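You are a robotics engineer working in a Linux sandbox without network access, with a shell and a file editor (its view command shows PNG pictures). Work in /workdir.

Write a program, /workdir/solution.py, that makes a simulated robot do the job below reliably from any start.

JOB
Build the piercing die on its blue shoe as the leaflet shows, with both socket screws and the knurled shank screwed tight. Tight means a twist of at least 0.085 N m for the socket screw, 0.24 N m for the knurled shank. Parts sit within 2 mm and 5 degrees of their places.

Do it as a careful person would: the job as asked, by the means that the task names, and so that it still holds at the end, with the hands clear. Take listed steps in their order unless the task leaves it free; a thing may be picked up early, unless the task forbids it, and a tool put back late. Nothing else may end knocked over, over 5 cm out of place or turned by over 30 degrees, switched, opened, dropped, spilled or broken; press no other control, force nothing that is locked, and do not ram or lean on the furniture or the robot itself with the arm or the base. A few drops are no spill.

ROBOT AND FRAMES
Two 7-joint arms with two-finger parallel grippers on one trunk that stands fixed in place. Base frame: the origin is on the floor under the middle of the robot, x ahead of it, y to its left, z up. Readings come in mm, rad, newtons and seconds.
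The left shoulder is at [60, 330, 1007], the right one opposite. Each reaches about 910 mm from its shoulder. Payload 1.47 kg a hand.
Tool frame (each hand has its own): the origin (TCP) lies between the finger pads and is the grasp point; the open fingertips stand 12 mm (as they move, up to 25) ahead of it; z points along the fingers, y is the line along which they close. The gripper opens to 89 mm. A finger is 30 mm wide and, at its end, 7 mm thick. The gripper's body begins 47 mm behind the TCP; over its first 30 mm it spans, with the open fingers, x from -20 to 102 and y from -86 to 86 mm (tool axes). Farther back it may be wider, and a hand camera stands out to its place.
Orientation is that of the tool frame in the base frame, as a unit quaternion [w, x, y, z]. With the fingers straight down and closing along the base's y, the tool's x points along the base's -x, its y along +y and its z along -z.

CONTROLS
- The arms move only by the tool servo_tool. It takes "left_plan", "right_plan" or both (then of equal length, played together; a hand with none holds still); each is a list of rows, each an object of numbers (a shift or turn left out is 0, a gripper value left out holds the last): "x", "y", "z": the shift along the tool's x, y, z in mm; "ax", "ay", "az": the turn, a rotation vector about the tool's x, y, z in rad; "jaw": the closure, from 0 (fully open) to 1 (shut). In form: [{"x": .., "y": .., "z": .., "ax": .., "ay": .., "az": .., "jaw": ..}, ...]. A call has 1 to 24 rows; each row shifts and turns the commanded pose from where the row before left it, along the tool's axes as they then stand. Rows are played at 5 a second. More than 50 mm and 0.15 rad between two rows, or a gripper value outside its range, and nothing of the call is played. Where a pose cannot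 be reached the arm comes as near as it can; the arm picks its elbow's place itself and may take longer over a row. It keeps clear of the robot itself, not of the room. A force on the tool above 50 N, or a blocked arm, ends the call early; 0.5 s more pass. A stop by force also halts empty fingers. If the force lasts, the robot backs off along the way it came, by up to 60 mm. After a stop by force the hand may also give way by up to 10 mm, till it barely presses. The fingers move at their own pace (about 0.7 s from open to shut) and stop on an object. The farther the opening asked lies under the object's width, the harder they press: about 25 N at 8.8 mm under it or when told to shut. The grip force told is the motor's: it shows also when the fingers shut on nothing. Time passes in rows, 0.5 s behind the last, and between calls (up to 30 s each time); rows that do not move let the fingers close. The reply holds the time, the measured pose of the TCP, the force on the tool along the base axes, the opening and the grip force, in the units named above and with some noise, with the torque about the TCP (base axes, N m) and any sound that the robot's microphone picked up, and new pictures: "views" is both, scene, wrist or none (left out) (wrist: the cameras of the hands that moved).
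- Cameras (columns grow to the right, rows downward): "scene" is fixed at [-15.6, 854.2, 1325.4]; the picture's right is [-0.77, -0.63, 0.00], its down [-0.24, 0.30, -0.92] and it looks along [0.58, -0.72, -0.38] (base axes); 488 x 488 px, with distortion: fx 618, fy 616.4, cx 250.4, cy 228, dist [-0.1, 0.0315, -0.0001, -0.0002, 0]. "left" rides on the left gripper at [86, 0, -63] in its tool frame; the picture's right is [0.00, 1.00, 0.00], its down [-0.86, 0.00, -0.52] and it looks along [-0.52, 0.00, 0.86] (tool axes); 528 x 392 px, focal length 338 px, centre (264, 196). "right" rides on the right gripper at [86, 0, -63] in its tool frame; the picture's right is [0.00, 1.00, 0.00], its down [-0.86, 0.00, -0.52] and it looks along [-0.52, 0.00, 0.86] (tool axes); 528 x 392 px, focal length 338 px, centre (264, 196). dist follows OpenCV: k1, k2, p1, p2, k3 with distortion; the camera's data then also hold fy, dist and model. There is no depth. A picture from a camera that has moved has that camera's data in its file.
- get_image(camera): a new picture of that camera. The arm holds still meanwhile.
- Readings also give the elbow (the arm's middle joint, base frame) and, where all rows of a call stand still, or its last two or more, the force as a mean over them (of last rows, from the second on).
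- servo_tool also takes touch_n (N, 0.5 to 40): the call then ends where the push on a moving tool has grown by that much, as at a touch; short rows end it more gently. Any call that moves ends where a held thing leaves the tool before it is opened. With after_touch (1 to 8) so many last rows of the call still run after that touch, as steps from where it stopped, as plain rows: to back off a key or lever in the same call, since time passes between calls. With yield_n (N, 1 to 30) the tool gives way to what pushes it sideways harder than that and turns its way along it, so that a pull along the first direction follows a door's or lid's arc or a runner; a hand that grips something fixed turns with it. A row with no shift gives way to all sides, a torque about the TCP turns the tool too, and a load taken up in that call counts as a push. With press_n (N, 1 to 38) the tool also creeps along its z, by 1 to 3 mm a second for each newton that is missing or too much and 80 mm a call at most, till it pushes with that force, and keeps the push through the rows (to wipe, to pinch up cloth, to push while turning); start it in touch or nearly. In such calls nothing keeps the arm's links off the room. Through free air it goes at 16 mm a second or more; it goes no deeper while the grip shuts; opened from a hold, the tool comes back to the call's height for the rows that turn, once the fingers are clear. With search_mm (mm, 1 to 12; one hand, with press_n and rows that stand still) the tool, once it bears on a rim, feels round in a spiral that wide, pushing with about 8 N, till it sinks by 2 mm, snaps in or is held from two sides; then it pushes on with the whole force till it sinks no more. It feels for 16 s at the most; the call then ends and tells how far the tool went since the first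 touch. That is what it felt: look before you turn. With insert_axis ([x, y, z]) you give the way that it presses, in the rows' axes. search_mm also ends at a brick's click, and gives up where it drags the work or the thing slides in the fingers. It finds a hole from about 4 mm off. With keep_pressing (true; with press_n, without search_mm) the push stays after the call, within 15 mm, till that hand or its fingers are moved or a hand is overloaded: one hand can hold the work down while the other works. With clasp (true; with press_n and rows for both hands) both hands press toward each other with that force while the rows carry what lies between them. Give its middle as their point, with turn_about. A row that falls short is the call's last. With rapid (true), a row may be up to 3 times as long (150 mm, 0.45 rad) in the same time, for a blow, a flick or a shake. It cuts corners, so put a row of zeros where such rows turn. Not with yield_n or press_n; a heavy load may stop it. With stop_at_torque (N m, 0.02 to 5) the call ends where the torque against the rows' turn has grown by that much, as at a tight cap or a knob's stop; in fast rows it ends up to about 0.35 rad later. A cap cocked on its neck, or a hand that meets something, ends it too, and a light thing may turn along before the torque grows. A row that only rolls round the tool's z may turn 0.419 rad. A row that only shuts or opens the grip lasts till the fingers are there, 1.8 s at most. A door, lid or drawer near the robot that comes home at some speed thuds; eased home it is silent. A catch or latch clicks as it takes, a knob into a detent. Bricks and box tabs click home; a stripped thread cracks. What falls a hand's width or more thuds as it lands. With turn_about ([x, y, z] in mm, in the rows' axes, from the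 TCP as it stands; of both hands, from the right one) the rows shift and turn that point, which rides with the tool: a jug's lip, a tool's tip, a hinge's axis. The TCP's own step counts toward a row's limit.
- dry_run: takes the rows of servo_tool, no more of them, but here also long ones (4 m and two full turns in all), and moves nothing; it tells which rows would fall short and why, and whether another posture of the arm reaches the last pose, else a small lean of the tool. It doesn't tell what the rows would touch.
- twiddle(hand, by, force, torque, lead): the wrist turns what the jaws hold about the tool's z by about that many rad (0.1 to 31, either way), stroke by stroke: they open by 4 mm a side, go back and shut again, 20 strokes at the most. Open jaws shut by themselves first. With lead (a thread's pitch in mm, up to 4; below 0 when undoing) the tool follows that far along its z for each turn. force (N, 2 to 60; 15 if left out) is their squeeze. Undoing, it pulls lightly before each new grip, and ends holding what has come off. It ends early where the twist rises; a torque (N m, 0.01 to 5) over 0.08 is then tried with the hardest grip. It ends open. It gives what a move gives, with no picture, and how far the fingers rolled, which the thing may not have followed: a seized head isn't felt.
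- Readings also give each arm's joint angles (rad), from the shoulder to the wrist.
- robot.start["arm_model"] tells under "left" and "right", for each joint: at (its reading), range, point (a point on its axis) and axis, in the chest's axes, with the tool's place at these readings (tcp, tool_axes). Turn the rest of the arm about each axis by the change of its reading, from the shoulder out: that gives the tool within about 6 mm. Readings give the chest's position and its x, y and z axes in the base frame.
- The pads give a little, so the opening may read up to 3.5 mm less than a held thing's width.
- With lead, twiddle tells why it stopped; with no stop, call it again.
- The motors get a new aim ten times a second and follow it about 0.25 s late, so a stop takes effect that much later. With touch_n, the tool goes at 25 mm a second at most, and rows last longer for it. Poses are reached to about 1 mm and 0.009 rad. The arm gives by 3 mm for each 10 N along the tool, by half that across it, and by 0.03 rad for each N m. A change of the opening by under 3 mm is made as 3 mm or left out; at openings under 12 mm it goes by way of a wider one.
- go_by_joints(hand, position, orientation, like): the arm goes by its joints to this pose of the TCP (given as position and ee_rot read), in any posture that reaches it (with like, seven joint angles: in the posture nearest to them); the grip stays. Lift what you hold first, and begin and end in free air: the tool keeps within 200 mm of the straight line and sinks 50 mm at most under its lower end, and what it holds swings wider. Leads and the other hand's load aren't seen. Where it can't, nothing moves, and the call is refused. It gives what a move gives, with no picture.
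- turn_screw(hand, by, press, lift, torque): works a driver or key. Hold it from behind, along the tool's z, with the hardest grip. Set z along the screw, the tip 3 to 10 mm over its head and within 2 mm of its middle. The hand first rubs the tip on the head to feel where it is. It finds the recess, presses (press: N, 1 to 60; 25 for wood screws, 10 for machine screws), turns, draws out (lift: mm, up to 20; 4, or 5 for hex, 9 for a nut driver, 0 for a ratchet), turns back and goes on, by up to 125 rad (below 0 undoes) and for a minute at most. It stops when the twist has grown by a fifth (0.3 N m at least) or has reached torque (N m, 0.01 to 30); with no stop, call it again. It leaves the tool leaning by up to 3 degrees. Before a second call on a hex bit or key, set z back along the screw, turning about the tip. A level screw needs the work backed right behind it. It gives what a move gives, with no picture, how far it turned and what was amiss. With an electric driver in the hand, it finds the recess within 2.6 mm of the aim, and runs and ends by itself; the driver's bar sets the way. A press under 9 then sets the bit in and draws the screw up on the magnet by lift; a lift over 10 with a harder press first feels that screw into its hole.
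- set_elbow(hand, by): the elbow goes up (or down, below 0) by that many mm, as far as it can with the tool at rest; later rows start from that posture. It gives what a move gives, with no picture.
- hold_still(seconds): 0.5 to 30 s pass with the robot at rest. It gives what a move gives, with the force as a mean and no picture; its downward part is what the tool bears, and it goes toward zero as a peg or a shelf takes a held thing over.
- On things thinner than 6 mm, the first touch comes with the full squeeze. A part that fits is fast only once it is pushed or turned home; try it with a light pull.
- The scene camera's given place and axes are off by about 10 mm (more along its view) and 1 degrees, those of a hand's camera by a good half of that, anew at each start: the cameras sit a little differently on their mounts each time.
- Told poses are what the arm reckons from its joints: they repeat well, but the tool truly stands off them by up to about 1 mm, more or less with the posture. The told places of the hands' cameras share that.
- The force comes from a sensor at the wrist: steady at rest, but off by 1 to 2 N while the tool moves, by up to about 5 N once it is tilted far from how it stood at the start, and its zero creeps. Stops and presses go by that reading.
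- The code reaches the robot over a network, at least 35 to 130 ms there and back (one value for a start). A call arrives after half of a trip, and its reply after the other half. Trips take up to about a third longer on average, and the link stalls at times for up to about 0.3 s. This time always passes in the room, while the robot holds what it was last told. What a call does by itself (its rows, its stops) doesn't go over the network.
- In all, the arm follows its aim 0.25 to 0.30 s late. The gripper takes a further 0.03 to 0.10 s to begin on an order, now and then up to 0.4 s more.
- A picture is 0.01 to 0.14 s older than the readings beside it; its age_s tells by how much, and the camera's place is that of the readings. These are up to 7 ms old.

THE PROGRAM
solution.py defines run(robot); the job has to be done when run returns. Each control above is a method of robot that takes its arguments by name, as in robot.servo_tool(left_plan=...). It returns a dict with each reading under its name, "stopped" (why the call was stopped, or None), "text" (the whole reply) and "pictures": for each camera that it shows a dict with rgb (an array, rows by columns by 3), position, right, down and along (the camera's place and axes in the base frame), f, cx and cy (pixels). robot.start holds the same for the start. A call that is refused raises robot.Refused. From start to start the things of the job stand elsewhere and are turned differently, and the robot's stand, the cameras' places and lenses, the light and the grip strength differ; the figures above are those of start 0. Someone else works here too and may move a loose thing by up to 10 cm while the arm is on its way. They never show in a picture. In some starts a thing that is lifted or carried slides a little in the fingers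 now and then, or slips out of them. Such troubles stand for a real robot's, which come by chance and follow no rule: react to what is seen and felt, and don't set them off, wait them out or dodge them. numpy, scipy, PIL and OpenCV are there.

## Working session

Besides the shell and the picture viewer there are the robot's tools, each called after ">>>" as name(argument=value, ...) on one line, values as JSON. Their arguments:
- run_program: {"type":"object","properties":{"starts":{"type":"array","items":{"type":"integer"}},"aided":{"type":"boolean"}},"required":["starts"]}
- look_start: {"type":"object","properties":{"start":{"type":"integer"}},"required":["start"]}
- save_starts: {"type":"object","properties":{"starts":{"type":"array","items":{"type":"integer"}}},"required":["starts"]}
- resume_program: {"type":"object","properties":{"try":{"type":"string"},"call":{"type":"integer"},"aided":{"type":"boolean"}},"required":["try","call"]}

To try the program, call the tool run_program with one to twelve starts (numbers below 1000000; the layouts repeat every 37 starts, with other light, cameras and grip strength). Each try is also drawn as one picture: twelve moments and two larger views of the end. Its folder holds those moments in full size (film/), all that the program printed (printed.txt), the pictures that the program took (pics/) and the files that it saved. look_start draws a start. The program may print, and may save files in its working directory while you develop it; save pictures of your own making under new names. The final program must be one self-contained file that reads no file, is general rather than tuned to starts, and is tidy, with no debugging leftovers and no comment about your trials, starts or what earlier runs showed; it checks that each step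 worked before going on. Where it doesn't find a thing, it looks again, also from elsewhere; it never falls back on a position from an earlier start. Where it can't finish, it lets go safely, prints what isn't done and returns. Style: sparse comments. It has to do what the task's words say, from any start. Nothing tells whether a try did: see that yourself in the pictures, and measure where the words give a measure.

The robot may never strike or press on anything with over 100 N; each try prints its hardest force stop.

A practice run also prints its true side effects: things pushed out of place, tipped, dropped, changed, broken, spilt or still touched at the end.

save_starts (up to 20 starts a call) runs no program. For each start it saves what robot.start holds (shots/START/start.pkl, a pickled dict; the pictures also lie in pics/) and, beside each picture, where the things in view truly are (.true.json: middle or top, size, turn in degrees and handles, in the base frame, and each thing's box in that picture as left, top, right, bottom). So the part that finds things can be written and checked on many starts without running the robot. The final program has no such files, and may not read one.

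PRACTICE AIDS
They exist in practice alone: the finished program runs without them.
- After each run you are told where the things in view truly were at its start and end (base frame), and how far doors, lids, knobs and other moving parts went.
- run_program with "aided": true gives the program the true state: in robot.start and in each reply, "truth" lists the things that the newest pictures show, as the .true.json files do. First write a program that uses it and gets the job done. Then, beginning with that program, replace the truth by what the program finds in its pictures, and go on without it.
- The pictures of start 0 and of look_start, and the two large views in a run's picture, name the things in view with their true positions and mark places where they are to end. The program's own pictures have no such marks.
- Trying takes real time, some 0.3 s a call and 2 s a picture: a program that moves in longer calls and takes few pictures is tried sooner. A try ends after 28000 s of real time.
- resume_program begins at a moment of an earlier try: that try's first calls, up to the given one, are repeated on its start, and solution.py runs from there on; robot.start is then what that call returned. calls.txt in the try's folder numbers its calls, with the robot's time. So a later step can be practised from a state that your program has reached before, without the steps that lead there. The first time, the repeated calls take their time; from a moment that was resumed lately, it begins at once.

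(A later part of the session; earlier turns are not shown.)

View /workdir/pics/a.png

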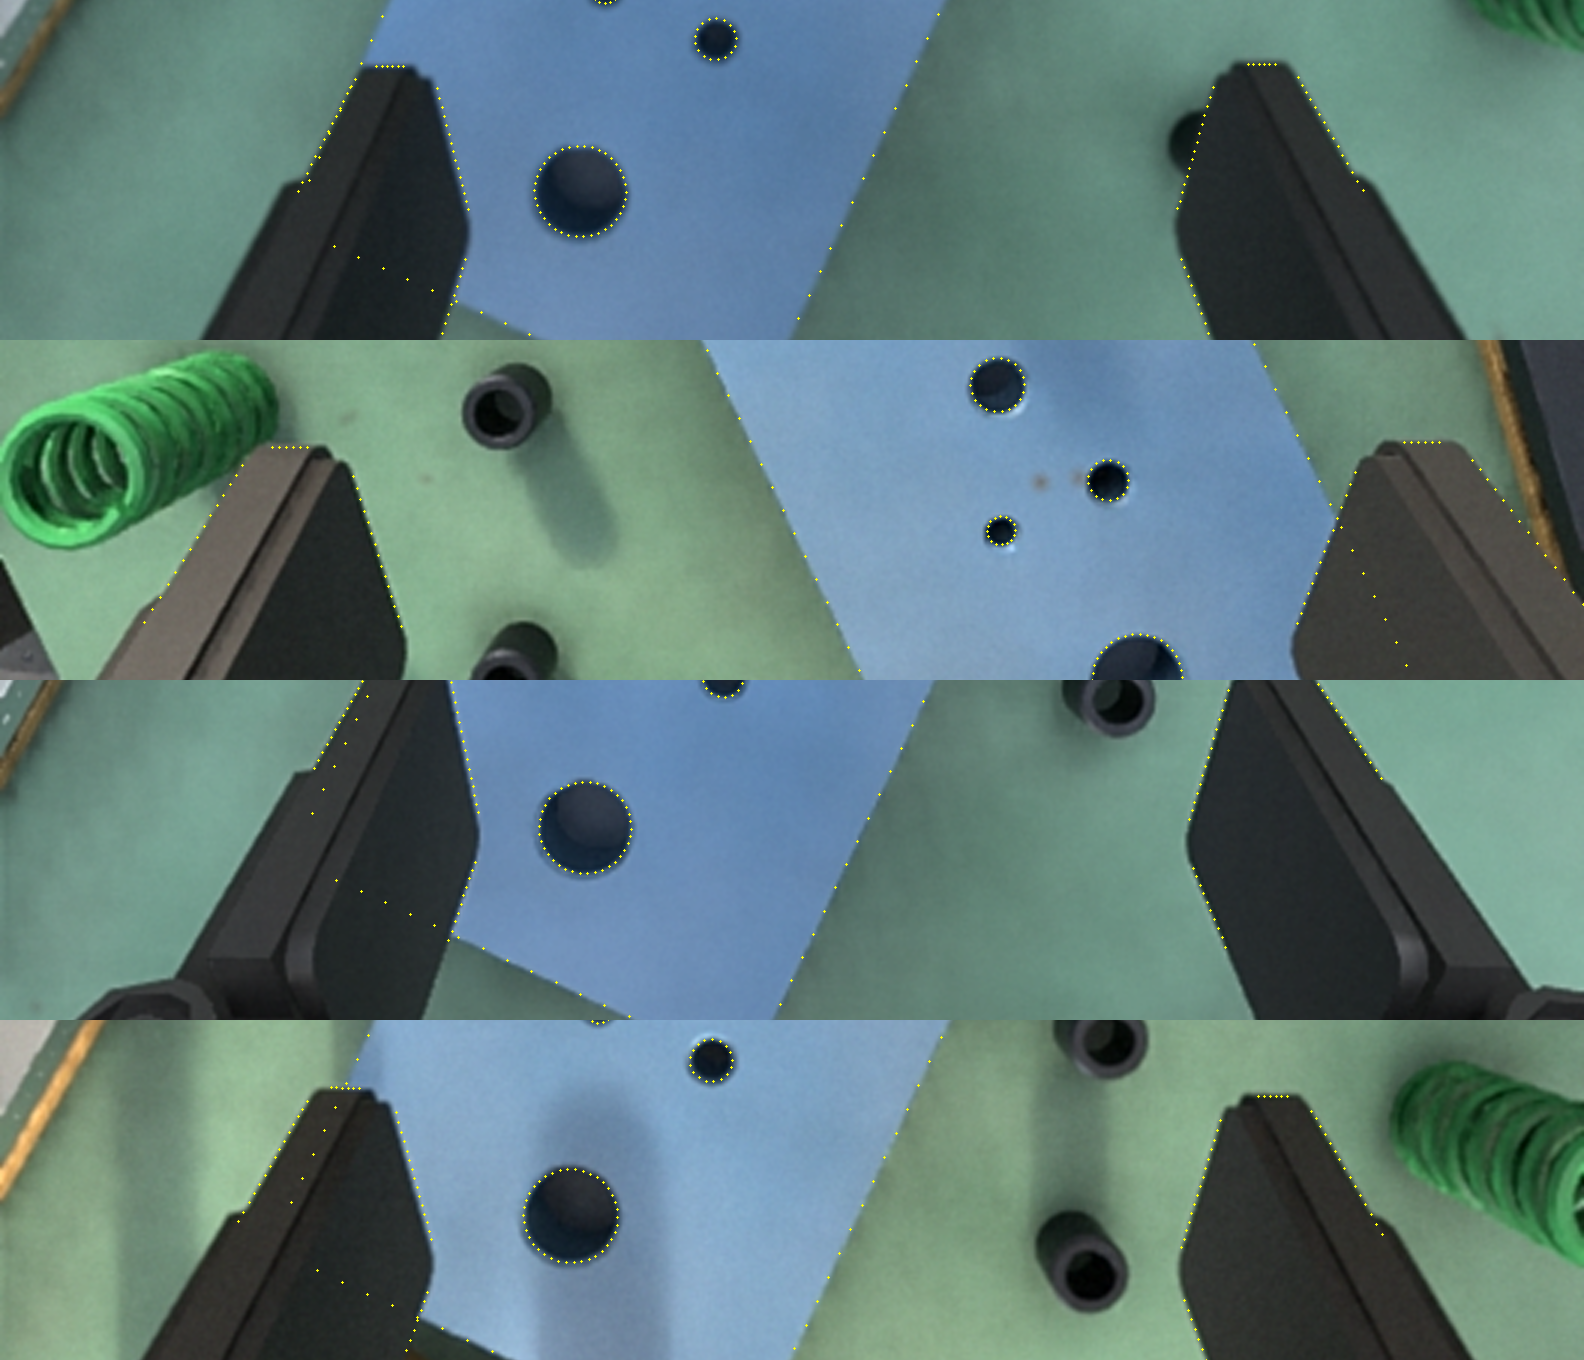

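```bash
cd /workdir; ls; ls dev runs | head -80; cat dev/base.py; cat dev/v0.py
```

```text
dev
pics
runs
shots
solution.py
start0
dev:
base.py
cal.pkl
mont.py
t1.py
t2.py
t3.py
t4.py
t5.py
v0.py

runs:
003_start0
004_start0
005_start0
006_start0
006_start1
006_start11
006_start2
006_start21
006_start3
006_start4
006_start5
006_start6
006_start7
006_start8
006_start9
import numpy as np, pickle, math, time
from scipy.spatial.transform import Rotation as Rot

def q2R(q): return Rot.from_quat([q[1],q[2],q[3],q[0]]).as_matrix()
def R2q(M):
    q=Rot.from_matrix(M).as_quat(); return [float(q[3]),float(q[0]),float(q[1]),float(q[2])]
def rv(v): return Rot.from_rotvec(v).as_matrix()
def Rz(a): return rv([0,0,a])
def ori(head=0.,tilt=0.,roll=0.):
    return Rz(math.radians(head))@np.diag([1.,-1,-1])@rv([0,math.radians(tilt),0])@rv([math.radians(roll),0,0])
def strip(r): return {k:v for k,v in r.items() if k!='pictures'}
class R:
    def __init__(s,robot):
        s.r=robot; s.last=robot.start; s.shots=[]
        s.cmd={h:s.pose(h) for h in('left','right')}
    def pose(s,h): return np.array(s.last[h+'_position']),q2R(s.last[h+'_ee_rot'])
    def count(s,h,p,Rm,step,turn):
        p0,R0=s.cmd[h]; v=Rot.from_matrix(R0.T@Rm).as_rotvec()
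        return max(1,int(np.ceil(max(np.linalg.norm(p-p0)/step,np.linalg.norm(v)/turn))))
    def rows(s,h,p,Rm,n):
        p0,R0=s.cmd[h]; p=np.array(p,float)
        v=Rot.from_matrix(R0.T@Rm).as_rotvec()
        out=[]
        for i in range(n):
            Ri=R0@rv(v*i/n)
            d=Ri.T@(p-p0)/n
            out.append(dict(x=d[0],y=d[1],z=d[2],ax=v[0]/n,ay=v[1]/n,az=v[2]/n))
        s.cmd[h]=(p,Rm)
        return [{k:float(v) for k,v in r.items()} for r in out]
    def extra(s):
        return [l for l in s.last['text'].split('\n') if not l.startswith(('t:','left_','right_','chest')) and 'joints allow' not in l]
    def keep(s,tag):
        for h,pic in (s.last.get('pictures') or {}).items():
            s.shots.append(dict(tag=tag,hand=h,pic=pic,last=strip(s.last)))
    def gos(s,T,step=48,pad=0,tag='',jaw=None,**kw):
        t0=time.time()
        n=max(s.count(h,np.array(p,float),Rm,step,0.145) for h,(p,Rm) in T.items())
        plans={h:s.rows(h,p,Rm,n)+[{}]*pad for h,(p,Rm) in T.items()}
        if jaw is not None:
            for h in plans: plans[h][0]=dict(plans[h][0],jaw=jaw)
        n+=pad
        for i in range(0,n,24):
            k=dict(kw)
            if i+24<n: k.pop('views',None)
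            s.last=s.r.servo_tool(**{h+'_plan':r[i:i+24] for h,r in plans.items()},**k)
        s.keep(tag)
        for h,(p,Rm) in T.items():
            pp,RR=s.pose(h)
            print('go',h,np.round(p,1),'err',np.round(pp-p,2),np.round(Rot.from_matrix(RR@Rm.T).as_rotvec(),4),'t',s.last['t'],'F',s.last[h+'_ft_force'],s.last[h+'_torque'],'w',s.last[h+'_width'],s.last[h+'_joint angles'],s.extra(),'real %.1f'%(time.time()-t0))
            if s.last['stopped'] or 'reach' in s.last['text'] or 'press_n' in kw: s.cmd[h]=(pp,Rm if 'reach' not in s.last['text'] else RR)
    def go(s,h,p,Rm,**kw): s.gos({h:(p,Rm)},**kw)
    def play(s,h,rows,tag='',**kw):
        t0=time.time()
        s.last=s.r.servo_tool(**{h+'_plan':rows},**kw); s.keep(tag)
        p,Rm=s.cmd[h]
        for r in rows:
            p=p+Rm@[r.get(k,0) for k in 'xyz']; Rm=Rm@rv([r.get(k,0) for k in ('ax','ay','az')])
        s.cmd[h]=(p,Rm)
        if s.last['stopped'] or 'press_n' in kw: s.cmd[h]=s.pose(h)
        print('play',h,s.last[h+'_position'],s.last[h+'_ee_rot'],'w',s.last[h+'_width'],s.last[h+'_grasp_force'],'t',s.last['t'],'F',s.last[h+'_ft_force'],s.last[h+'_torque'],s.extra(),'real %.1f'%(time.time()-t0))
    def joints(s,h,p,Rm,like):
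        t0=time.time()
        s.last=s.r.go_by_joints(hand=h,position=[float(v) for v in p],orientation=R2q(Rm),like=like)
        pp,RR=s.pose(h); s.cmd[h]=(np.array(p,float),Rm)
        print('joints',h,np.round(pp-p,2),np.round(Rot.from_matrix(RR@Rm.T).as_rotvec(),4),s.last['t'],s.last[h+'_joint angles'],s.extra(),'real %.1f'%(time.time()-t0))
    def shot(s,h,tag=''):
        t0=time.time()
        r=s.r.get_image(camera=h)
        s.shots.append(dict(tag=tag,hand=h,pic=r['pictures'][h],reply=strip(r),last=strip(s.last)))
        print('shot %.1f'%(time.time()-t0))
        return r
    def save(s): pickle.dump(s.shots,open('shots.pkl','wb'))
import math, numpy as np, cv2
from scipy.spatial.transform import Rotation
from scipy.ndimage import map_coordinates
def rot(v): return Rotation.from_rotvec(v).as_matrix()
def rz(a): return rot([0,0,a])
MOUNT_P=np.array([86.2,0,-63.3])
MOUNT_R=np.array([[0,1,0],[-0.8558,0,-0.5173],[-0.5173,0,0.8558]]).T
MOUNT_R=Rotation.from_matrix(MOUNT_R).as_matrix()
class View:
    def __init__(s,pic,width,toolp=None):
        s.rgb=pic['rgb']; s.f=pic['f']; s.c=np.array([pic['cx'],pic['cy']])
        Rc=Rotation.from_matrix(np.stack([pic['right'],pic['down'],pic['along']],1)).as_matrix()
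        s.Rt=Rc@MOUNT_R.T
        s.pt=np.array(pic['position'])-s.Rt@MOUNT_P if toolp is None else np.array(toolp)
        s.width=width
        s.img=cv2.GaussianBlur(s.rgb.astype('f4'),(0,0),0.6)
        s.set(np.zeros(6))
    def set(s,cal):
        s.cal=cal
        s.mR=MOUNT_R@rot(cal[3:6]); s.mp=MOUNT_P+cal[:3]
        s.R=s.Rt@s.mR; s.p=s.pt+s.Rt@s.mp
    def project(s,P):
        d=(P-s.p)@s.R
        return d[...,:2]/d[...,2:]*s.f+s.c-0.5
    def tool(s,P): return P@s.Rt.T+s.pt
    def back(s,uv,z):
        uv=np.asarray(uv,float)
        d=np.concatenate([(uv+0.5-s.c)/s.f,np.ones(uv.shape[:-1]+(1,))],-1)@s.R.T
        return s.p+d*((z-s.p[2])/d[...,2:])
    def fingers(s,grow=5):
        m=np.zeros(s.rgb.shape[:2],'u1'); w=s.width/2; tip=25-13*(s.width/89)**2.6
        for sg in(-1,1):
            for x,y0,y1,z0,z1 in((15.5,0,7.5,-40,tip),(12,0,14,-40,tip-17),(15,2,30,-45,tip-45)):
                P=np.array([[a*x,sg*(w+b),c] for a in(-1,1) for b in(y0,y1) for c in(z0,z1)])
                cv2.fillConvexPoly(m,cv2.convexHull(np.round(s.project(s.tool(P))).astype('i4')),1)
        return cv2.dilate(m,np.ones((2*grow+1,)*2,'u1'))>0
    def flat(s,z,x0,x1,y0,y1,res):
        X,Y=np.meshgrid(np.arange(x1,x0,-res),np.arange(y1,y0,-res),indexing='ij')
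        uv=s.project(np.stack([X,Y,np.full_like(X,z,dtype=float)],-1)).astype('f4')
        return cv2.remap(s.rgb,uv[...,0],uv[...,1],cv2.INTER_CUBIC)
def circle(x,y,z,r,step=1.5):
    a=np.linspace(0,2*np.pi,max(16,int(2*np.pi*r/step)),endpoint=False)
    return np.stack([x+r*np.cos(a),y+r*np.sin(a),z+0*a],1),np.stack([-np.sin(a),np.cos(a),0*a],1)
def line(a,b,step=4):
    a,b=np.array(a,float),np.array(b,float);L=np.linalg.norm(b-a);t=np.linspace(0,1,max(3,int(L/step)))[:,None]
    return a+(b-a)*t,np.tile((b-a)/L,(len(t),1))
def rect(l,w,z,cut=8,step=4):
    a,b=l/2,w/2
    return join([line([-a+cut,-b,z],[a-cut,-b,z],step),line([a,-b+cut,z],[a,b-cut,z],step),line([a-cut,b,z],[-a+cut,b,z],step),line([-a,b-cut,z],[-a,-b+cut,z],step)])
def join(cs): return np.concatenate([c[0] for c in cs]),np.concatenate([c[1] for c in cs])
def edges(v,uv,n,reach,mask=None):
    t=np.arange(-reach-1,reach+1.01,0.5)
    tan=n[:,::-1]*[1,-1]
    q=(uv[:,None]+n[:,None]*t[None,:,None])
    prof=sum(cv2.remap(v.img,*(np.moveaxis((q+k*tan[:,None]).astype('f4'),-1,0)),cv2.INTER_LINEAR) for k in(-0.7,0,0.7))/3
    g=np.linalg.norm(prof[:,2:]-prof[:,:-2],axis=2); t=t[1:-1]
    pk=(g[:,1:-1]>=g[:,:-2])&(g[:,1:-1]>=g[:,2:])
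    k=np.argmax(g[:,1:-1]*pk*np.exp(-0.5*(t[1:-1]/reach)**2),1)+1
    i=np.arange(len(uv)); a,b,c=g[i,k-1],g[i,k],g[i,k+1]
    off=t[k]+0.25*(a-c)/np.minimum(a-2*b+c,-1e-6)
    H,W=v.img.shape[:2]
    ok=(uv[:,0]>reach+2)&(uv[:,0]<W-reach-3)&(uv[:,1]>reach+2)&(uv[:,1]<H-reach-3)
    if mask is not None:
        u=np.clip(np.round(uv).astype(int),0,[W-1,H-1]); ok&=~mask[u[:,1],u[:,0]]
    return off,b*pk[i,k-1],ok
def fit(model,x,sigma,reaches,masks=None):
    """model(x) -> list of (view,points,tangents)"""
    x=np.array(x,float); x0=x.copy(); sigma=np.array(sigma,float)
    def pix(x):
        out=[]
        for v,P,T,cal in model(x):
            if cal is not None: v.set(cal)
            out.append((v,v.project(P),v.project(P+0.1*T)))
        return out
    for reach in reaches:
        N=[];Q=[];Wt=[];OK=[]
        for k,(v,uv,uv2) in enumerate(pix(x)):
            t=uv2-uv; t/=np.linalg.norm(t,axis=1,keepdims=True)+1e-9; n=t[:,::-1]*[1,-1]
            off,g,ok=edges(v,uv,n,reach,masks[k] if masks else None)
            N.append(n);Q.append(uv+n*off[:,None]);Wt.append(ok*np.clip((g-2)/6,0,1));OK.append(ok)
        N,Q,Wt,OK=map(np.concatenate,(N,Q,Wt,OK))
        res=lambda x:((np.concatenate([p[1] for p in pix(x)])-Q)*N).sum(1)
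        r=res(x); J=np.stack([(res(x+np.eye(len(x))[i]*sigma[i]*1e-3)-r)/1e-3 for i in range(len(x))],1)
        d=np.zeros(len(x)); z=(x-x0)/sigma
        for sc in (reach*0.6,reach*0.35,reach*0.25,reach*0.25):
            w=Wt/(1+((r+J@d)/sc)**2)**2
            A=J.T@(J*w[:,None])+np.eye(len(x))
            d=-np.linalg.solve(A,J.T@(w*r)+z)
        x=x+d*sigma
    r=res(x)
    return x,r,Wt,OK,np.sqrt(np.diag(np.linalg.inv(A)))*sigma
```

```bash
cd /workdir; cat dev/t3.py; echo ------; cat dev/t4.py; echo -----; cat dev/mont.py; ls shots/0 shots/0/pics; cat shots/0/pics/000_scene.true.json | head -60
```

```text
import pickle,sys,numpy as np
from v0 import *
from mont import mont
np.set_printoptions(precision=3,suppress=True,linewidth=170)
def shoe(g):
    cs=[rect(230,100,0,10,5)]
    for s in(-1,1):
        cs+=[circle(s*g[0],0,-1,g[5]),circle(s*g[1],0,-1,g[6]),circle(s*g[2],s*g[3],-1,g[7]),circle(s*g[2],-s*g[3],-1,g[8])]
    return join(cs)
def rough(v):
    f=v.img; m=((f[...,2]>1.3*f[...,0]+5)&(f[...,2]>1.12*f[...,1])).astype('u1')
    return m
def run(s,h,usetool,free=False):
    S=[x for x in pickle.load(open(f'../runs/006_start{s}/shots.pkl','rb')) if x['hand']==h]
    V=[View(x['pic'],88.8,x['last'][h+'_position'] if usetool else None) for x in S]
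    V=[v for v,x in zip(V,S) if x['tag']=='cal' and abs(v.pt[1])<100]
    M=[v.fingers(22) for v in V]
    G=np.array([85,20,47,12,0,9.3,5.2,4.2,2.8])
    def model(x,outline=False):
        P,T=shoe(G) if not outline else rect(230,100,0,10,5)
        if len(x)>10:
            P=[]; g=x[10:]
            P=np.concatenate([rect(230,100,0,10,5)[0]]+[ (circle(0,0,-1,r0)[0]*[r/r0,r/r0,1]+[a,b,0]) for s in(-1,1) for a,b,r,r0 in((s*g[0],0,g[5],G[5]),(s*g[1],0,g[6],G[6]),(s*g[2],s*g[3],g[7],G[7]),(s*g[2],-s*g[3],g[8],G[8]))])
        R=rz(x[3]); return [(v,P@R.T+x[:3],T@R.T,x[4:10]) for v in V]
    x0=np.array([710,-50,762,-np.pi/2,0,0,0,0,0,0]); sg=[20,20,20,.1,6,6,6,.02,.02,.02]
    x,r,w,ok,sd=fit(lambda x:model(x,True),x0,sg,(25,16,10,6,4),M)
    M=[v.fingers(5) for v in V]
    if free: x,r,w,ok,sd=fit(model,np.r_[x,G],sg+[3]*9,(6,4,3,2,2,2),M)
    else: x,r,w,ok,sd=fit(model,x,sg,(3,2,2),M)
    good=(w>0.5)&(abs(r)<1)
    print(s,h[0],int(usetool),x[:3],round(np.degrees(x[3]),2),x[4:7],np.degrees(x[7:10]),'rms %.3f good %.2f'%(np.sqrt((r[good]**2).mean()),good.sum()/ok.sum()),x[10:] if free else '')
    return V,x
if __name__=='__main__':
    for s in (0,1,2,3):
        for h in('left','right'):
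            for u in(0,1): V,x=run(s,h,u,True)
------
import pickle,sys,numpy as np
from v0 import *
from mont import mont
np.set_printoptions(precision=3,suppress=True,linewidth=170)
def shoe():
    cs=[rect(230,100,0,10,5)]
    for s in(-1,1):
        cs+=[circle(s*85,0,-1,9.12),circle(s*19,0,-1,5.45),circle(s*46,s*12,-1,4.08),circle(s*46,-s*12,-1,2.87)]
    return join(cs)
def fing(g,w):
    cs=[]
    for s in(-1,1):
        cs+=[line([15,s*(w+g[0]),g[1]-17],[15,s*(w+g[0]),g[1]-2],1),line([15,s*(w+3),g[1]],[15,s*(w+6),g[1]],0.5),
             line([11,s*(w+g[4]),g[2]],[-10,s*(w+g[4]),g[2]],1.5),line([-g[3],s*(w+g[4]),g[2]-4],[-g[3],s*(w+g[4]),g[2]-17],1)]
    return join(cs)
def fingn(g,w):
    cs=[]
    def ln(a,b,n):
        a,b=np.array(a,float),np.array(b,float);t=np.linspace(0,1,n)[:,None]; return a+(b-a)*t,np.tile((b-a)/np.linalg.norm(b-a),(n,1))
    for s in(-1,1):
        cs+=[ln([15,s*(w+g[0]),g[1]-17],[15,s*(w+g[0]),g[1]-2],15),ln([15,s*(w+3),g[1]],[15,s*(w+6),g[1]],6),
             ln([11,s*(w+g[4]),g[2]],[-10,s*(w+g[4]),g[2]],15),ln([-g[3],s*(w+g[4]),g[2]-4],[-g[3],s*(w+g[4]),g[2]-15],10)]
    return join(cs)
def run(s,h,G=None):
    S=[x for x in pickle.load(open(f'../runs/006_start{s}/shots.pkl','rb')) if x['hand']==h]
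    V=[View(x['pic'],88.8,x['last'][h+'_position']) for x in S]
    V=[v for v,x in zip(V,S) if x['tag']=='cal' and abs(v.pt[1])<100]
    w=S[0]['last'][h+'_width']/2
    M=[v.fingers(22) for v in V]
    def model(x,outline=False):
        P,T=shoe() if not outline else rect(230,100,0,10,5)
        R=rz(x[3]); return [(v,P@R.T+x[:3],T@R.T,x[4:10]) for v in V]
    x0=np.array([710,-50,762,-np.pi/2,0,0,0,0,0,0]); sg=[20,20,20,.1,6,6,6,.02,.02,.02]
    x,r,wt,ok,sd=fit(lambda x:model(x,True),x0,sg,(25,16,10,6,4),M)
    M=[v.fingers(5) for v in V]
    x,r,wt,ok,sd=fit(model,x,sg,(3,2,2),M)
    if G is None:
        def fm(g):
            P,T=fingn(g,w); return [(v,v.tool(P),T@v.Rt.T,None) for v in V]
        g,r,wt,ok,sd=fit(fm,[7,12,11,14,0],[2]*5,(8,5,3,2))
        print(s,h[0],g,np.median(abs(r)))
        return g
    P,T=fingn(G,w)
    def both(x): return model(x)+[(v,v.tool(P),T@v.Rt.T,x[4:10]) for v in V]
    y,r,wt,ok,sd=fit(both,x,sg,(6,4,3,2,2),M+[None]*len(V))
    n=len(P)*len(V)
    print(s,h[0],y[:3],round(np.degrees(y[3]),2),'dcal',y[4:7]-x[4:7],np.degrees(y[7:]-x[7:]),'med',np.median(abs(r[:-n][ok[:-n]])).round(3),np.median(abs(r[-n:])).round(3))
    return V,y
if __name__=='__main__':
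    st=(0,1,2,3,4,5,6,7,8,9,11,21)
    g=np.array([run(s,h) for s in st for h in('left','right')])
    print(np.median(g,0),g.std(0))
    cal={}
    for s in st:
        for h in('left','right'):
            V,y=run(s,h,np.median(g,0)); cal[s,h]=y
    pickle.dump(cal,open('cal.pkl','wb'))
-----
import sys,pickle,numpy as np
from PIL import Image,ImageDraw
def mont(ims,cols,out,scale=1,labels=None):
    ims=[Image.fromarray(i) if isinstance(i,np.ndarray) else i for i in ims]
    w=int(max(i.size[0] for i in ims)*scale); h=int(max(i.size[1] for i in ims)*scale)
    W=Image.new('RGB',(w*cols,h*((len(ims)+cols-1)//cols)))
    for k,i in enumerate(ims):
        i=i.resize((int(i.size[0]*scale),int(i.size[1]*scale)),Image.LANCZOS)
        if labels: ImageDraw.Draw(i).text((3,3),str(labels[k]),fill=(255,255,0))
        W.paste(i,((k%cols)*w,(k//cols)*h))
    W.save(out)
if __name__=='__main__':
    S=pickle.load(open(sys.argv[1]+'/shots.pkl','rb'))
    idx=eval(sys.argv[2]) if sys.argv[2]!='all' else range(len(S))
    mont([S[i]['pic']['rgb'] for i in idx],int(sys.argv[3]),'pics/a.png',float(sys.argv[4]),[f"{i} {S[i]['tag']}" for i in idx])
shots/0:
pics
start.pkl

shots/0/pics:
000_left.json
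000_left.png
000_left.true.json
000_right.json
000_right.png
000_right.true.json
000_scene.json
000_scene.png
000_scene.true.json
{"time_s": 0.0, "things": [{"name": "die block", "centre": [599.0, 185.0, 747.0], "size": [116.0, 48.0, 15.0], "yaw": -87.0, "tilt": 0, "foot_top_z": [740.0, 755.0], "box": [176, 312, 240, 358]}, {"name": "stripper bridge", "centre": [587.0, -290.0, 746.0], "size": [116.0, 48.0, 12.0], "yaw": -79.0, "tilt": 0, "foot_top_z": [740.0, 752.0], "box": [335, 231, 371, 259]}, {"name": "punch plate", "centre": [878.0, 71.0, 758.0], "size": [210.0, 46.0, 10.0], "yaw": -90.0, "tilt": 0, "foot_top_z": [753.0, 763.0], "box": [100, 240, 187, 285]}, {"name": "backing plate", "centre": [829.0, -161.0, 757.0], "size": [210.0, 46.0, 8.0], "yaw": -83.0, "tilt": 0, "foot_top_z": [753.0, 761.0], "box": [201, 215, 264, 252]}, {"name": "guide pillar", "centre": [751.0, 244.0, 796.0], "size": [18.0, 18.0, 100.0], "yaw": -82.0, "tilt": 0, "foot_top_z": [746.0, 846.0], "box": [113, 268, 128, 315]}, {"name": "die spring", "centre": [524.0, -46.0, 765.0], "size": [26.0, 26.0, 50.0], "yaw": -101.0, "tilt": 0, "foot_top_z": [740.0, 790.0], "box": [312, 272, 327, 300]}, {"name": "steel dowel", "centre": [691.0, 241.0, 768.0], "size": [8.0, 8.0, 45.0], "yaw": -82.0, "tilt": 0, "foot_top_z": [746.0, 791.0], "box": [143, 307, 150, 324]}, {"name": "die bush", "centre": [693.0, 96.0, 747.0], "size": [16.0, 16.0, 15.0], "yaw": -115.0, "tilt": 0, "foot_top_z": [740.0, 755.0], "box": [199, 292, 208, 302]}, {"name": "piercing punch", "centre": [689.0, -233.0, 765.0], "size": [14.0, 14.0, 38.0], "yaw": -91.0, "tilt": 0, "foot_top_z": [746.0, 784.0], "box": [299, 225, 305, 236]}, {"name": "guide pillar", "centre": [762.0, 164.0, 796.0], "size": [18.0, 18.0, 100.0], "yaw": -82.0, "tilt":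 0, "foot_top_z": [746.0, 846.0], "box": [143, 251, 156, 296]}, {"name": "die spring", "centre": [631.0, -176.0, 765.0], "size": [26.0, 26.0, 50.0], "yaw": -86.0, "tilt": 0, "foot_top_z": [740.0, 790.0], "box": [304, 236, 316, 262]}, {"name": "steel dowel", "centre": [697.0, 196.0, 768.0], "size": [8.0, 8.0, 45.0], "yaw": -82.0, "tilt": 0, "foot_top_z": [746.0, 791.0], "box": [160, 296, 165, 313]}, {"name": "die bush", "centre": [598.0, -32.0, 747.0], "size": [16.0, 16.0, 15.0], "yaw": -113.0, "tilt": 0, "foot_top_z": [740.0, 755.0], "box": [280, 281, 288, 291]}, {"name": "piercing punch", "centre": [688.0, -278.0, 765.0], "size": [14.0, 14.0, 38.0], "yaw": -91.0, "tilt": 0, "foot_top_z": [746.0, 784.0], "box": [310, 219, 316, 230]}, {"name": "socket screw", "centre": [688.0, -323.0, 765.0], "size": [10.0, 10.0, 38.0], "yaw": -91.0, "tilt": 0, "foot_top_z": [746.0, 784.0], "box": [321, 214, 326, 224]}, {"name": "socket screw", "centre": [748.0, -323.0, 765.0], "size": [10.0, 10.0, 38.0], "yaw": -91.0, "tilt": 0, "foot_top_z": [746.0, 784.0], "box": [301, 208, 305, 217]}]}
```

View /workdir/start0/pics/000_scene.png

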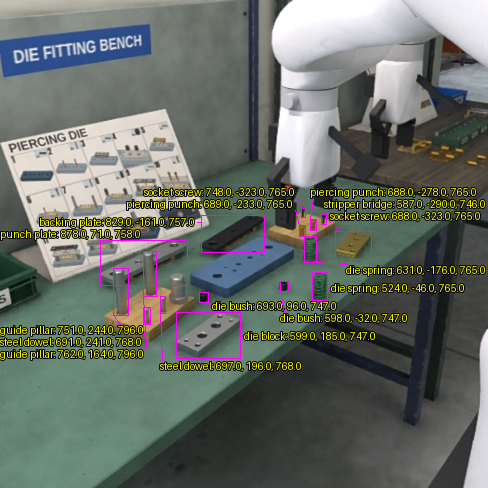

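```bash
cd /workdir; python3 - <<'E'
import pickle
for r in ('003_start0','004_start0','005_start0','006_start0'):
    S=pickle.load(open(f'runs/{r}/shots.pkl','rb'))
    print(r,[(i,s['tag'],s['hand']) for i,s in enumerate(S)])
E
python3 dev/mont.py runs/006_start0 "[0,1,2,3]" 2 1.4; ls pics; cat solution.py | tail -30
```

```text
003_start0 [(0, '', 'right'), (1, '', 'right'), (2, '', 'right'), (3, '', 'right'), (4, '', 'right'), (5, '', 'right'), (6, '', 'right'), (7, '', 'right'), (8, '', 'right'), (9, '', 'left'), (10, '', 'left'), (11, '', 'left'), (12, '', 'left')]
004_start0 [(0, 'leaflet', 'left'), (1, 'leaflet', 'left'), (2, 'leaflet', 'left'), (3, 'leaflet', 'right'), (4, 'leaflet', 'right'), (5, 'leaflet', 'right'), (6, 'leaflet', 'right'), (7, '', 'left'), (8, '', 'left'), (9, '', 'left'), (10, '', 'left'), (11, '', 'left'), (12, '', 'scene'), (13, '', 'left'), (14, '', 'left'), (15, '', 'left'), (16, '0.25', 'left'), (17, '0.5', 'left'), (18, '0.75', 'left'), (19, '0.9', 'left'), (20, '1', 'left'), (21, '', 'scene')]
005_start0 [(0, '', 'left'), (1, '', 'left'), (2, '', 'left'), (3, '', 'left'), (4, '', 'left'), (5, '', 'left'), (6, '', 'left'), (7, '', 'left'), (8, '', 'scene'), (9, '', 'left'), (10, '', 'left'), (11, '', 'left'), (12, '0.25', 'left'), (13, '0.5', 'left'), (14, '0.75', 'left'), (15, '0.9', 'left'), (16, '1', 'left'), (17, 'touch', 'left'), (18, '', 'scene'), (19, 'side', 'left'), (20, 'pushed', 'left'), (21, '', 'left')]
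006_start0 [(0, 'survey', 'right'), (1, 'survey', 'left'), (2, 'far', 'right'), (3, 'far', 'left'), (4, 'cal', 'right'), (5, 'cal', 'left'), (6, 'cal', 'left'), (7, 'cal', 'left'), (8, 'cal', 'left'), (9, 'cal', 'right'), (10, 'cal', 'left'), (11, 'cal', 'right'), (12, 'cal', 'right'), (13, 'cal', 'right')]
a.png
m0.png
m1.png
m2.png
        print('play',h,s.last[h+'_position'],s.last[h+'_ee_rot'],'w',s.last[h+'_width'],s.last[h+'_grasp_force'],'t',s.last['t'],'F',s.last[h+'_ft_force'],s.last[h+'_torque'],s.extra(),'real %.1f'%(time.time()-t0))
    def joints(s,h,p,Rm,like):
        t0=time.time()
        s.last=s.r.go_by_joints(hand=h,position=[float(v) for v in p],orientation=R2q(Rm),like=like)
        pp,RR=s.pose(h); s.cmd[h]=(np.array(p,float),Rm)
        print('joints',h,np.round(pp-p,2),np.round(Rot.from_matrix(RR@Rm.T).as_rotvec(),4),s.last['t'],s.last[h+'_joint angles'],s.extra(),'real %.1f'%(time.time()-t0))
    def shot(s,h,tag=''):
        t0=time.time()
        r=s.r.get_image(camera=h)
        s.shots.append(dict(tag=tag,hand=h,pic=r['pictures'][h],reply=strip(r),last=strip(s.last)))
        print('shot %.1f'%(time.time()-t0))
        return r
    def save(s): pickle.dump(s.shots,open('shots.pkl','wb'))
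def run(robot):
    a=R(robot)
    like=[0.3,0.2,0.0,1.9,0.0,0.8,0.0]
    a.joints('left',[560,230,1020],ori(0,20),like)
    a.joints('right',[560,-260,1020],ori(0,20),like)
    a.gos({'left':([640,150,1020],ori(0,28)),'right':([640,-220,1020],ori(0,28))},pad=1,views='wrist',tag='survey')
    a.gos({'left':([760,150,960],ori(0,36)),'right':([760,-210,960],ori(0,36))},pad=1,views='wrist',tag='far')
    a.gos({'left':([680,-30,900],ori(-25,30)),'right':([560,-330,950],ori(0,30))},pad=1,views='wrist',tag='cal')
    a.go('left',[680,-10,850],ori(-65,30),pad=1,views='wrist',tag='cal')
    a.go('left',[660,-40,860],ori(10,15),pad=1,views='wrist',tag='cal')
    a.go('left',[690,-30,850],ori(-15,45),pad=1,views='wrist',tag='cal')
    a.go('left',[640,0,940],ori(-10,30))
    a.gos({'right':([680,-50,920],ori(25,30)),'left':([560,260,950],ori(0,30))},pad=1,views='wrist',tag='cal')
    a.go('right',[680,-50,880],ori(65,30),pad=1,views='wrist',tag='cal')
    a.go('right',[660,-30,860],ori(-10,15),pad=1,views='wrist',tag='cal')
    a.go('right',[690,-30,850],ori(10,40),pad=1,views='wrist',tag='cal')
    a.save()
```

View /workdir/pics/a.png

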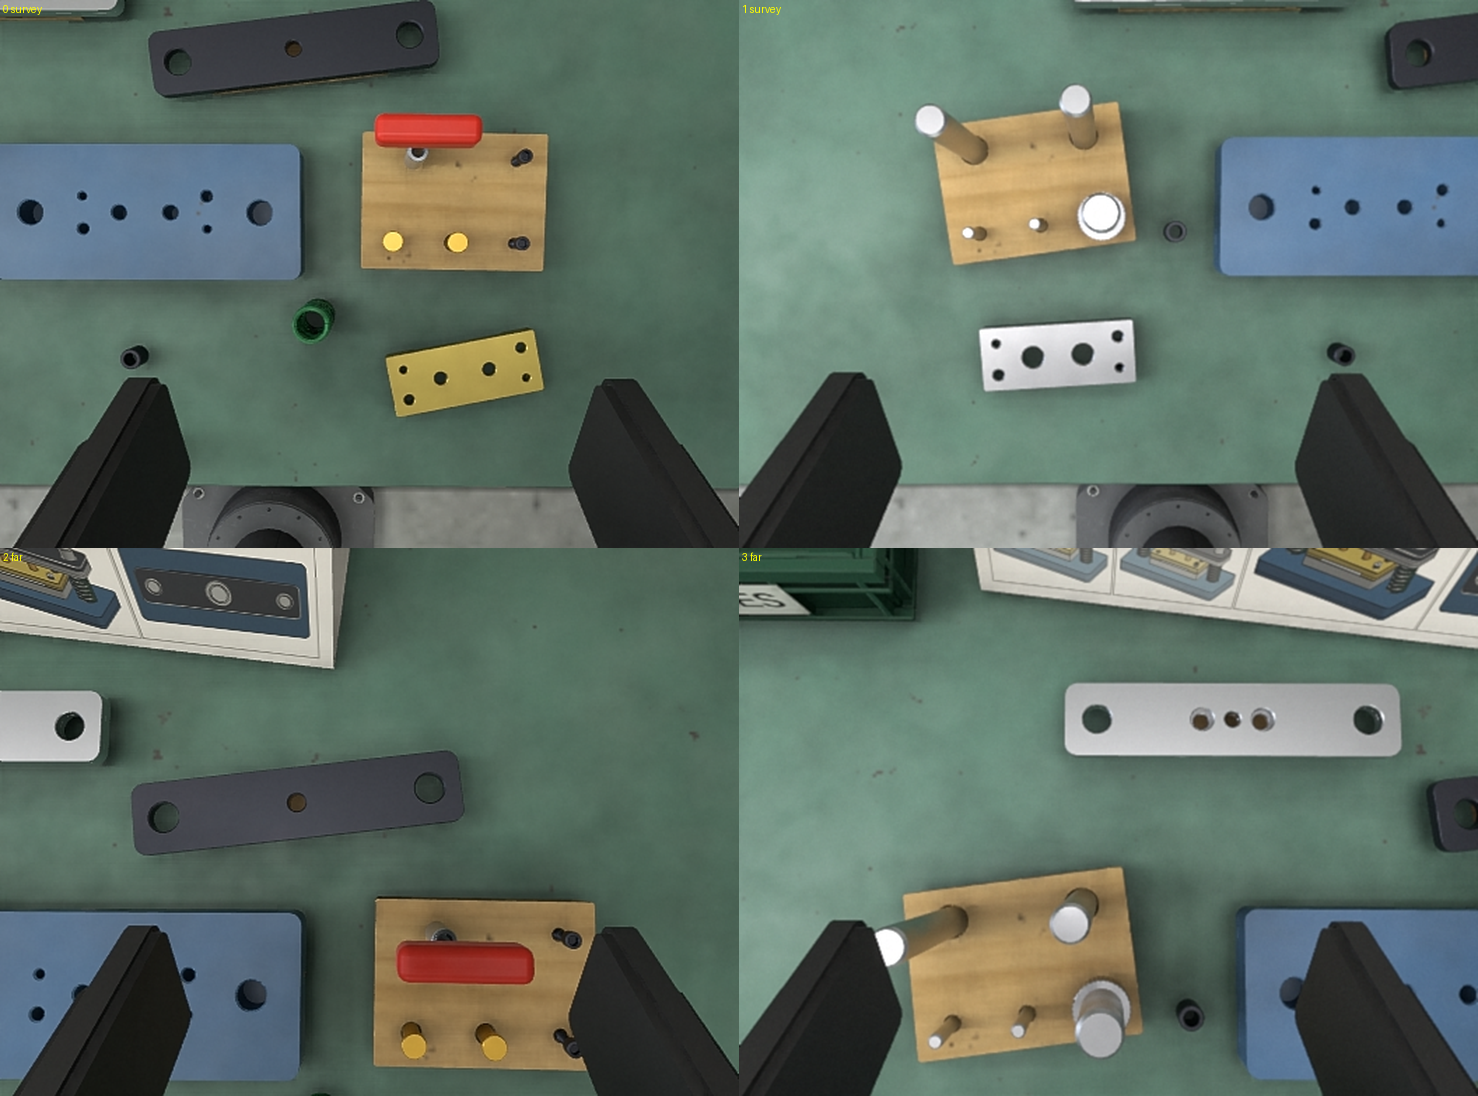

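```bash
cd /workdir; python3 dev/mont.py runs/004_start0 "[0,1,2,3,4,5]" 3 1.25; python3 - <<'E'
import json,glob
for s in range(37):
    T={}
    for f in glob.glob(f'/workdir/shots/{s}/pics/*.true.json'):
        for t in json.load(open(f))['things']:
            T[(t['name'],tuple(t['centre']))]=t
    o=[]
    for n in('punch plate','backing plate'):
        for k,t in T.items():
            if k[0]==n: o.append((t['centre'][:2],t['yaw']))
    print(s,o,sorted(set(k[0] for k in T)-{'punch plate','backing plate','die block','stripper bridge','guide pillar','die spring','steel dowel','die bush','piercing punch','socket screw'}))
E
```

```text
0 [([878.0, 71.0], -90.0), ([829.0, -161.0], -83.0)] []
1 [([842.0, 78.0], -95.0), ([879.0, -156.0], -94.0)] []
2 [([874.0, 59.0], -91.0), ([836.0, -220.0], -79.0)] []
3 [([821.0, 77.0], -93.0), ([858.0, -197.0], -92.0)] []
4 [([858.0, 114.0], -97.0), ([884.0, -129.0], -79.0)] []
5 [([871.0, 104.0], -84.0), ([817.0, -126.0], -97.0)] []
6 [([882.0, 83.0], -85.0), ([822.0, -173.0], -99.0)] []
7 [([849.0, 113.0], -103.0), ([861.0, -209.0], -83.0)] []
8 [([866.0, 53.0], -103.0), ([817.0, -202.0], -82.0)] []
9 [([876.0, 94.0], -99.0), ([844.0, -174.0], -98.0)] []
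10 [([829.0, 134.0], -94.0), ([813.0, -225.0], -98.0)] []
11 [([850.0, 95.0], -94.0), ([820.0, -224.0], -88.0)] []
12 [([863.0, 60.0], -89.0), ([816.0, -213.0], -83.0)] []
13 [([862.0, 63.0], -98.0), ([800.0, -166.0], -89.0)] []
14 [([871.0, 69.0], -79.0), ([846.0, -163.0], -97.0)] []
15 [([839.0, 113.0], -89.0), ([870.0, -193.0], -101.0)] []
16 [([853.0, 73.0], -82.0), ([828.0, -206.0], -81.0)] []
17 [([872.0, 82.0], -100.0), ([853.0, -161.0], -61.0)] []
18 [([868.0, 57.0], -91.0), ([855.0, -199.0], -97.0)] []
19 [([855.0, 69.0], -100.0), ([840.0, -170.0], -97.0)] []
20 [([832.0, 48.0], -96.0), ([862.0, -207.0], -101.0)] []
21 [([854.0, 70.0], -63.0), ([821.0, -174.0], -89.0)] ['knurled shank']
22 [([839.0, 123.0], -99.0), ([850.0, -210.0], -92.0)] []
23 [([840.0, 116.0], -103.0), ([865.0, -179.0], -93.0)] []
24 [([870.0, 53.0], -99.0), ([859.0, -181.0], -106.0)] []
25 [([830.0, 100.0], -93.0), ([872.0, -133.0], -91.0)] []
26 [([853.0, 89.0], -89.0), ([829.0, -147.0], -79.0)] []
27 [([877.0, 102.0], -87.0), ([853.0, -169.0], -69.0)] []
28 [([852.0, 86.0], -87.0), ([833.0, -189.0], -104.0)] []
29 [([855.0, 73.0], -68.0), ([867.0, -183.0], -105.0)] []
30 [([859.0, 88.0], -110.0), ([851.0, -204.0], -105.0)] []
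31 [([864.0, 95.0], -105.0), ([824.0, -220.0], -103.0)] []
32 [([849.0, 77.0], -77.0), ([859.0, -191.0], -76.0)] []
33 [([849.0, 81.0], -101.0), ([837.0, -154.0], -70.0)] []
34 [([852.0, 98.0], -82.0), ([850.0, -179.0], -77.0)] []
35 [([827.0, 76.0], -104.0), ([849.0, -211.0], -87.0)] []
36 [([840.0, 122.0], -89.0), ([831.0, -174.0], -87.0)] []
```

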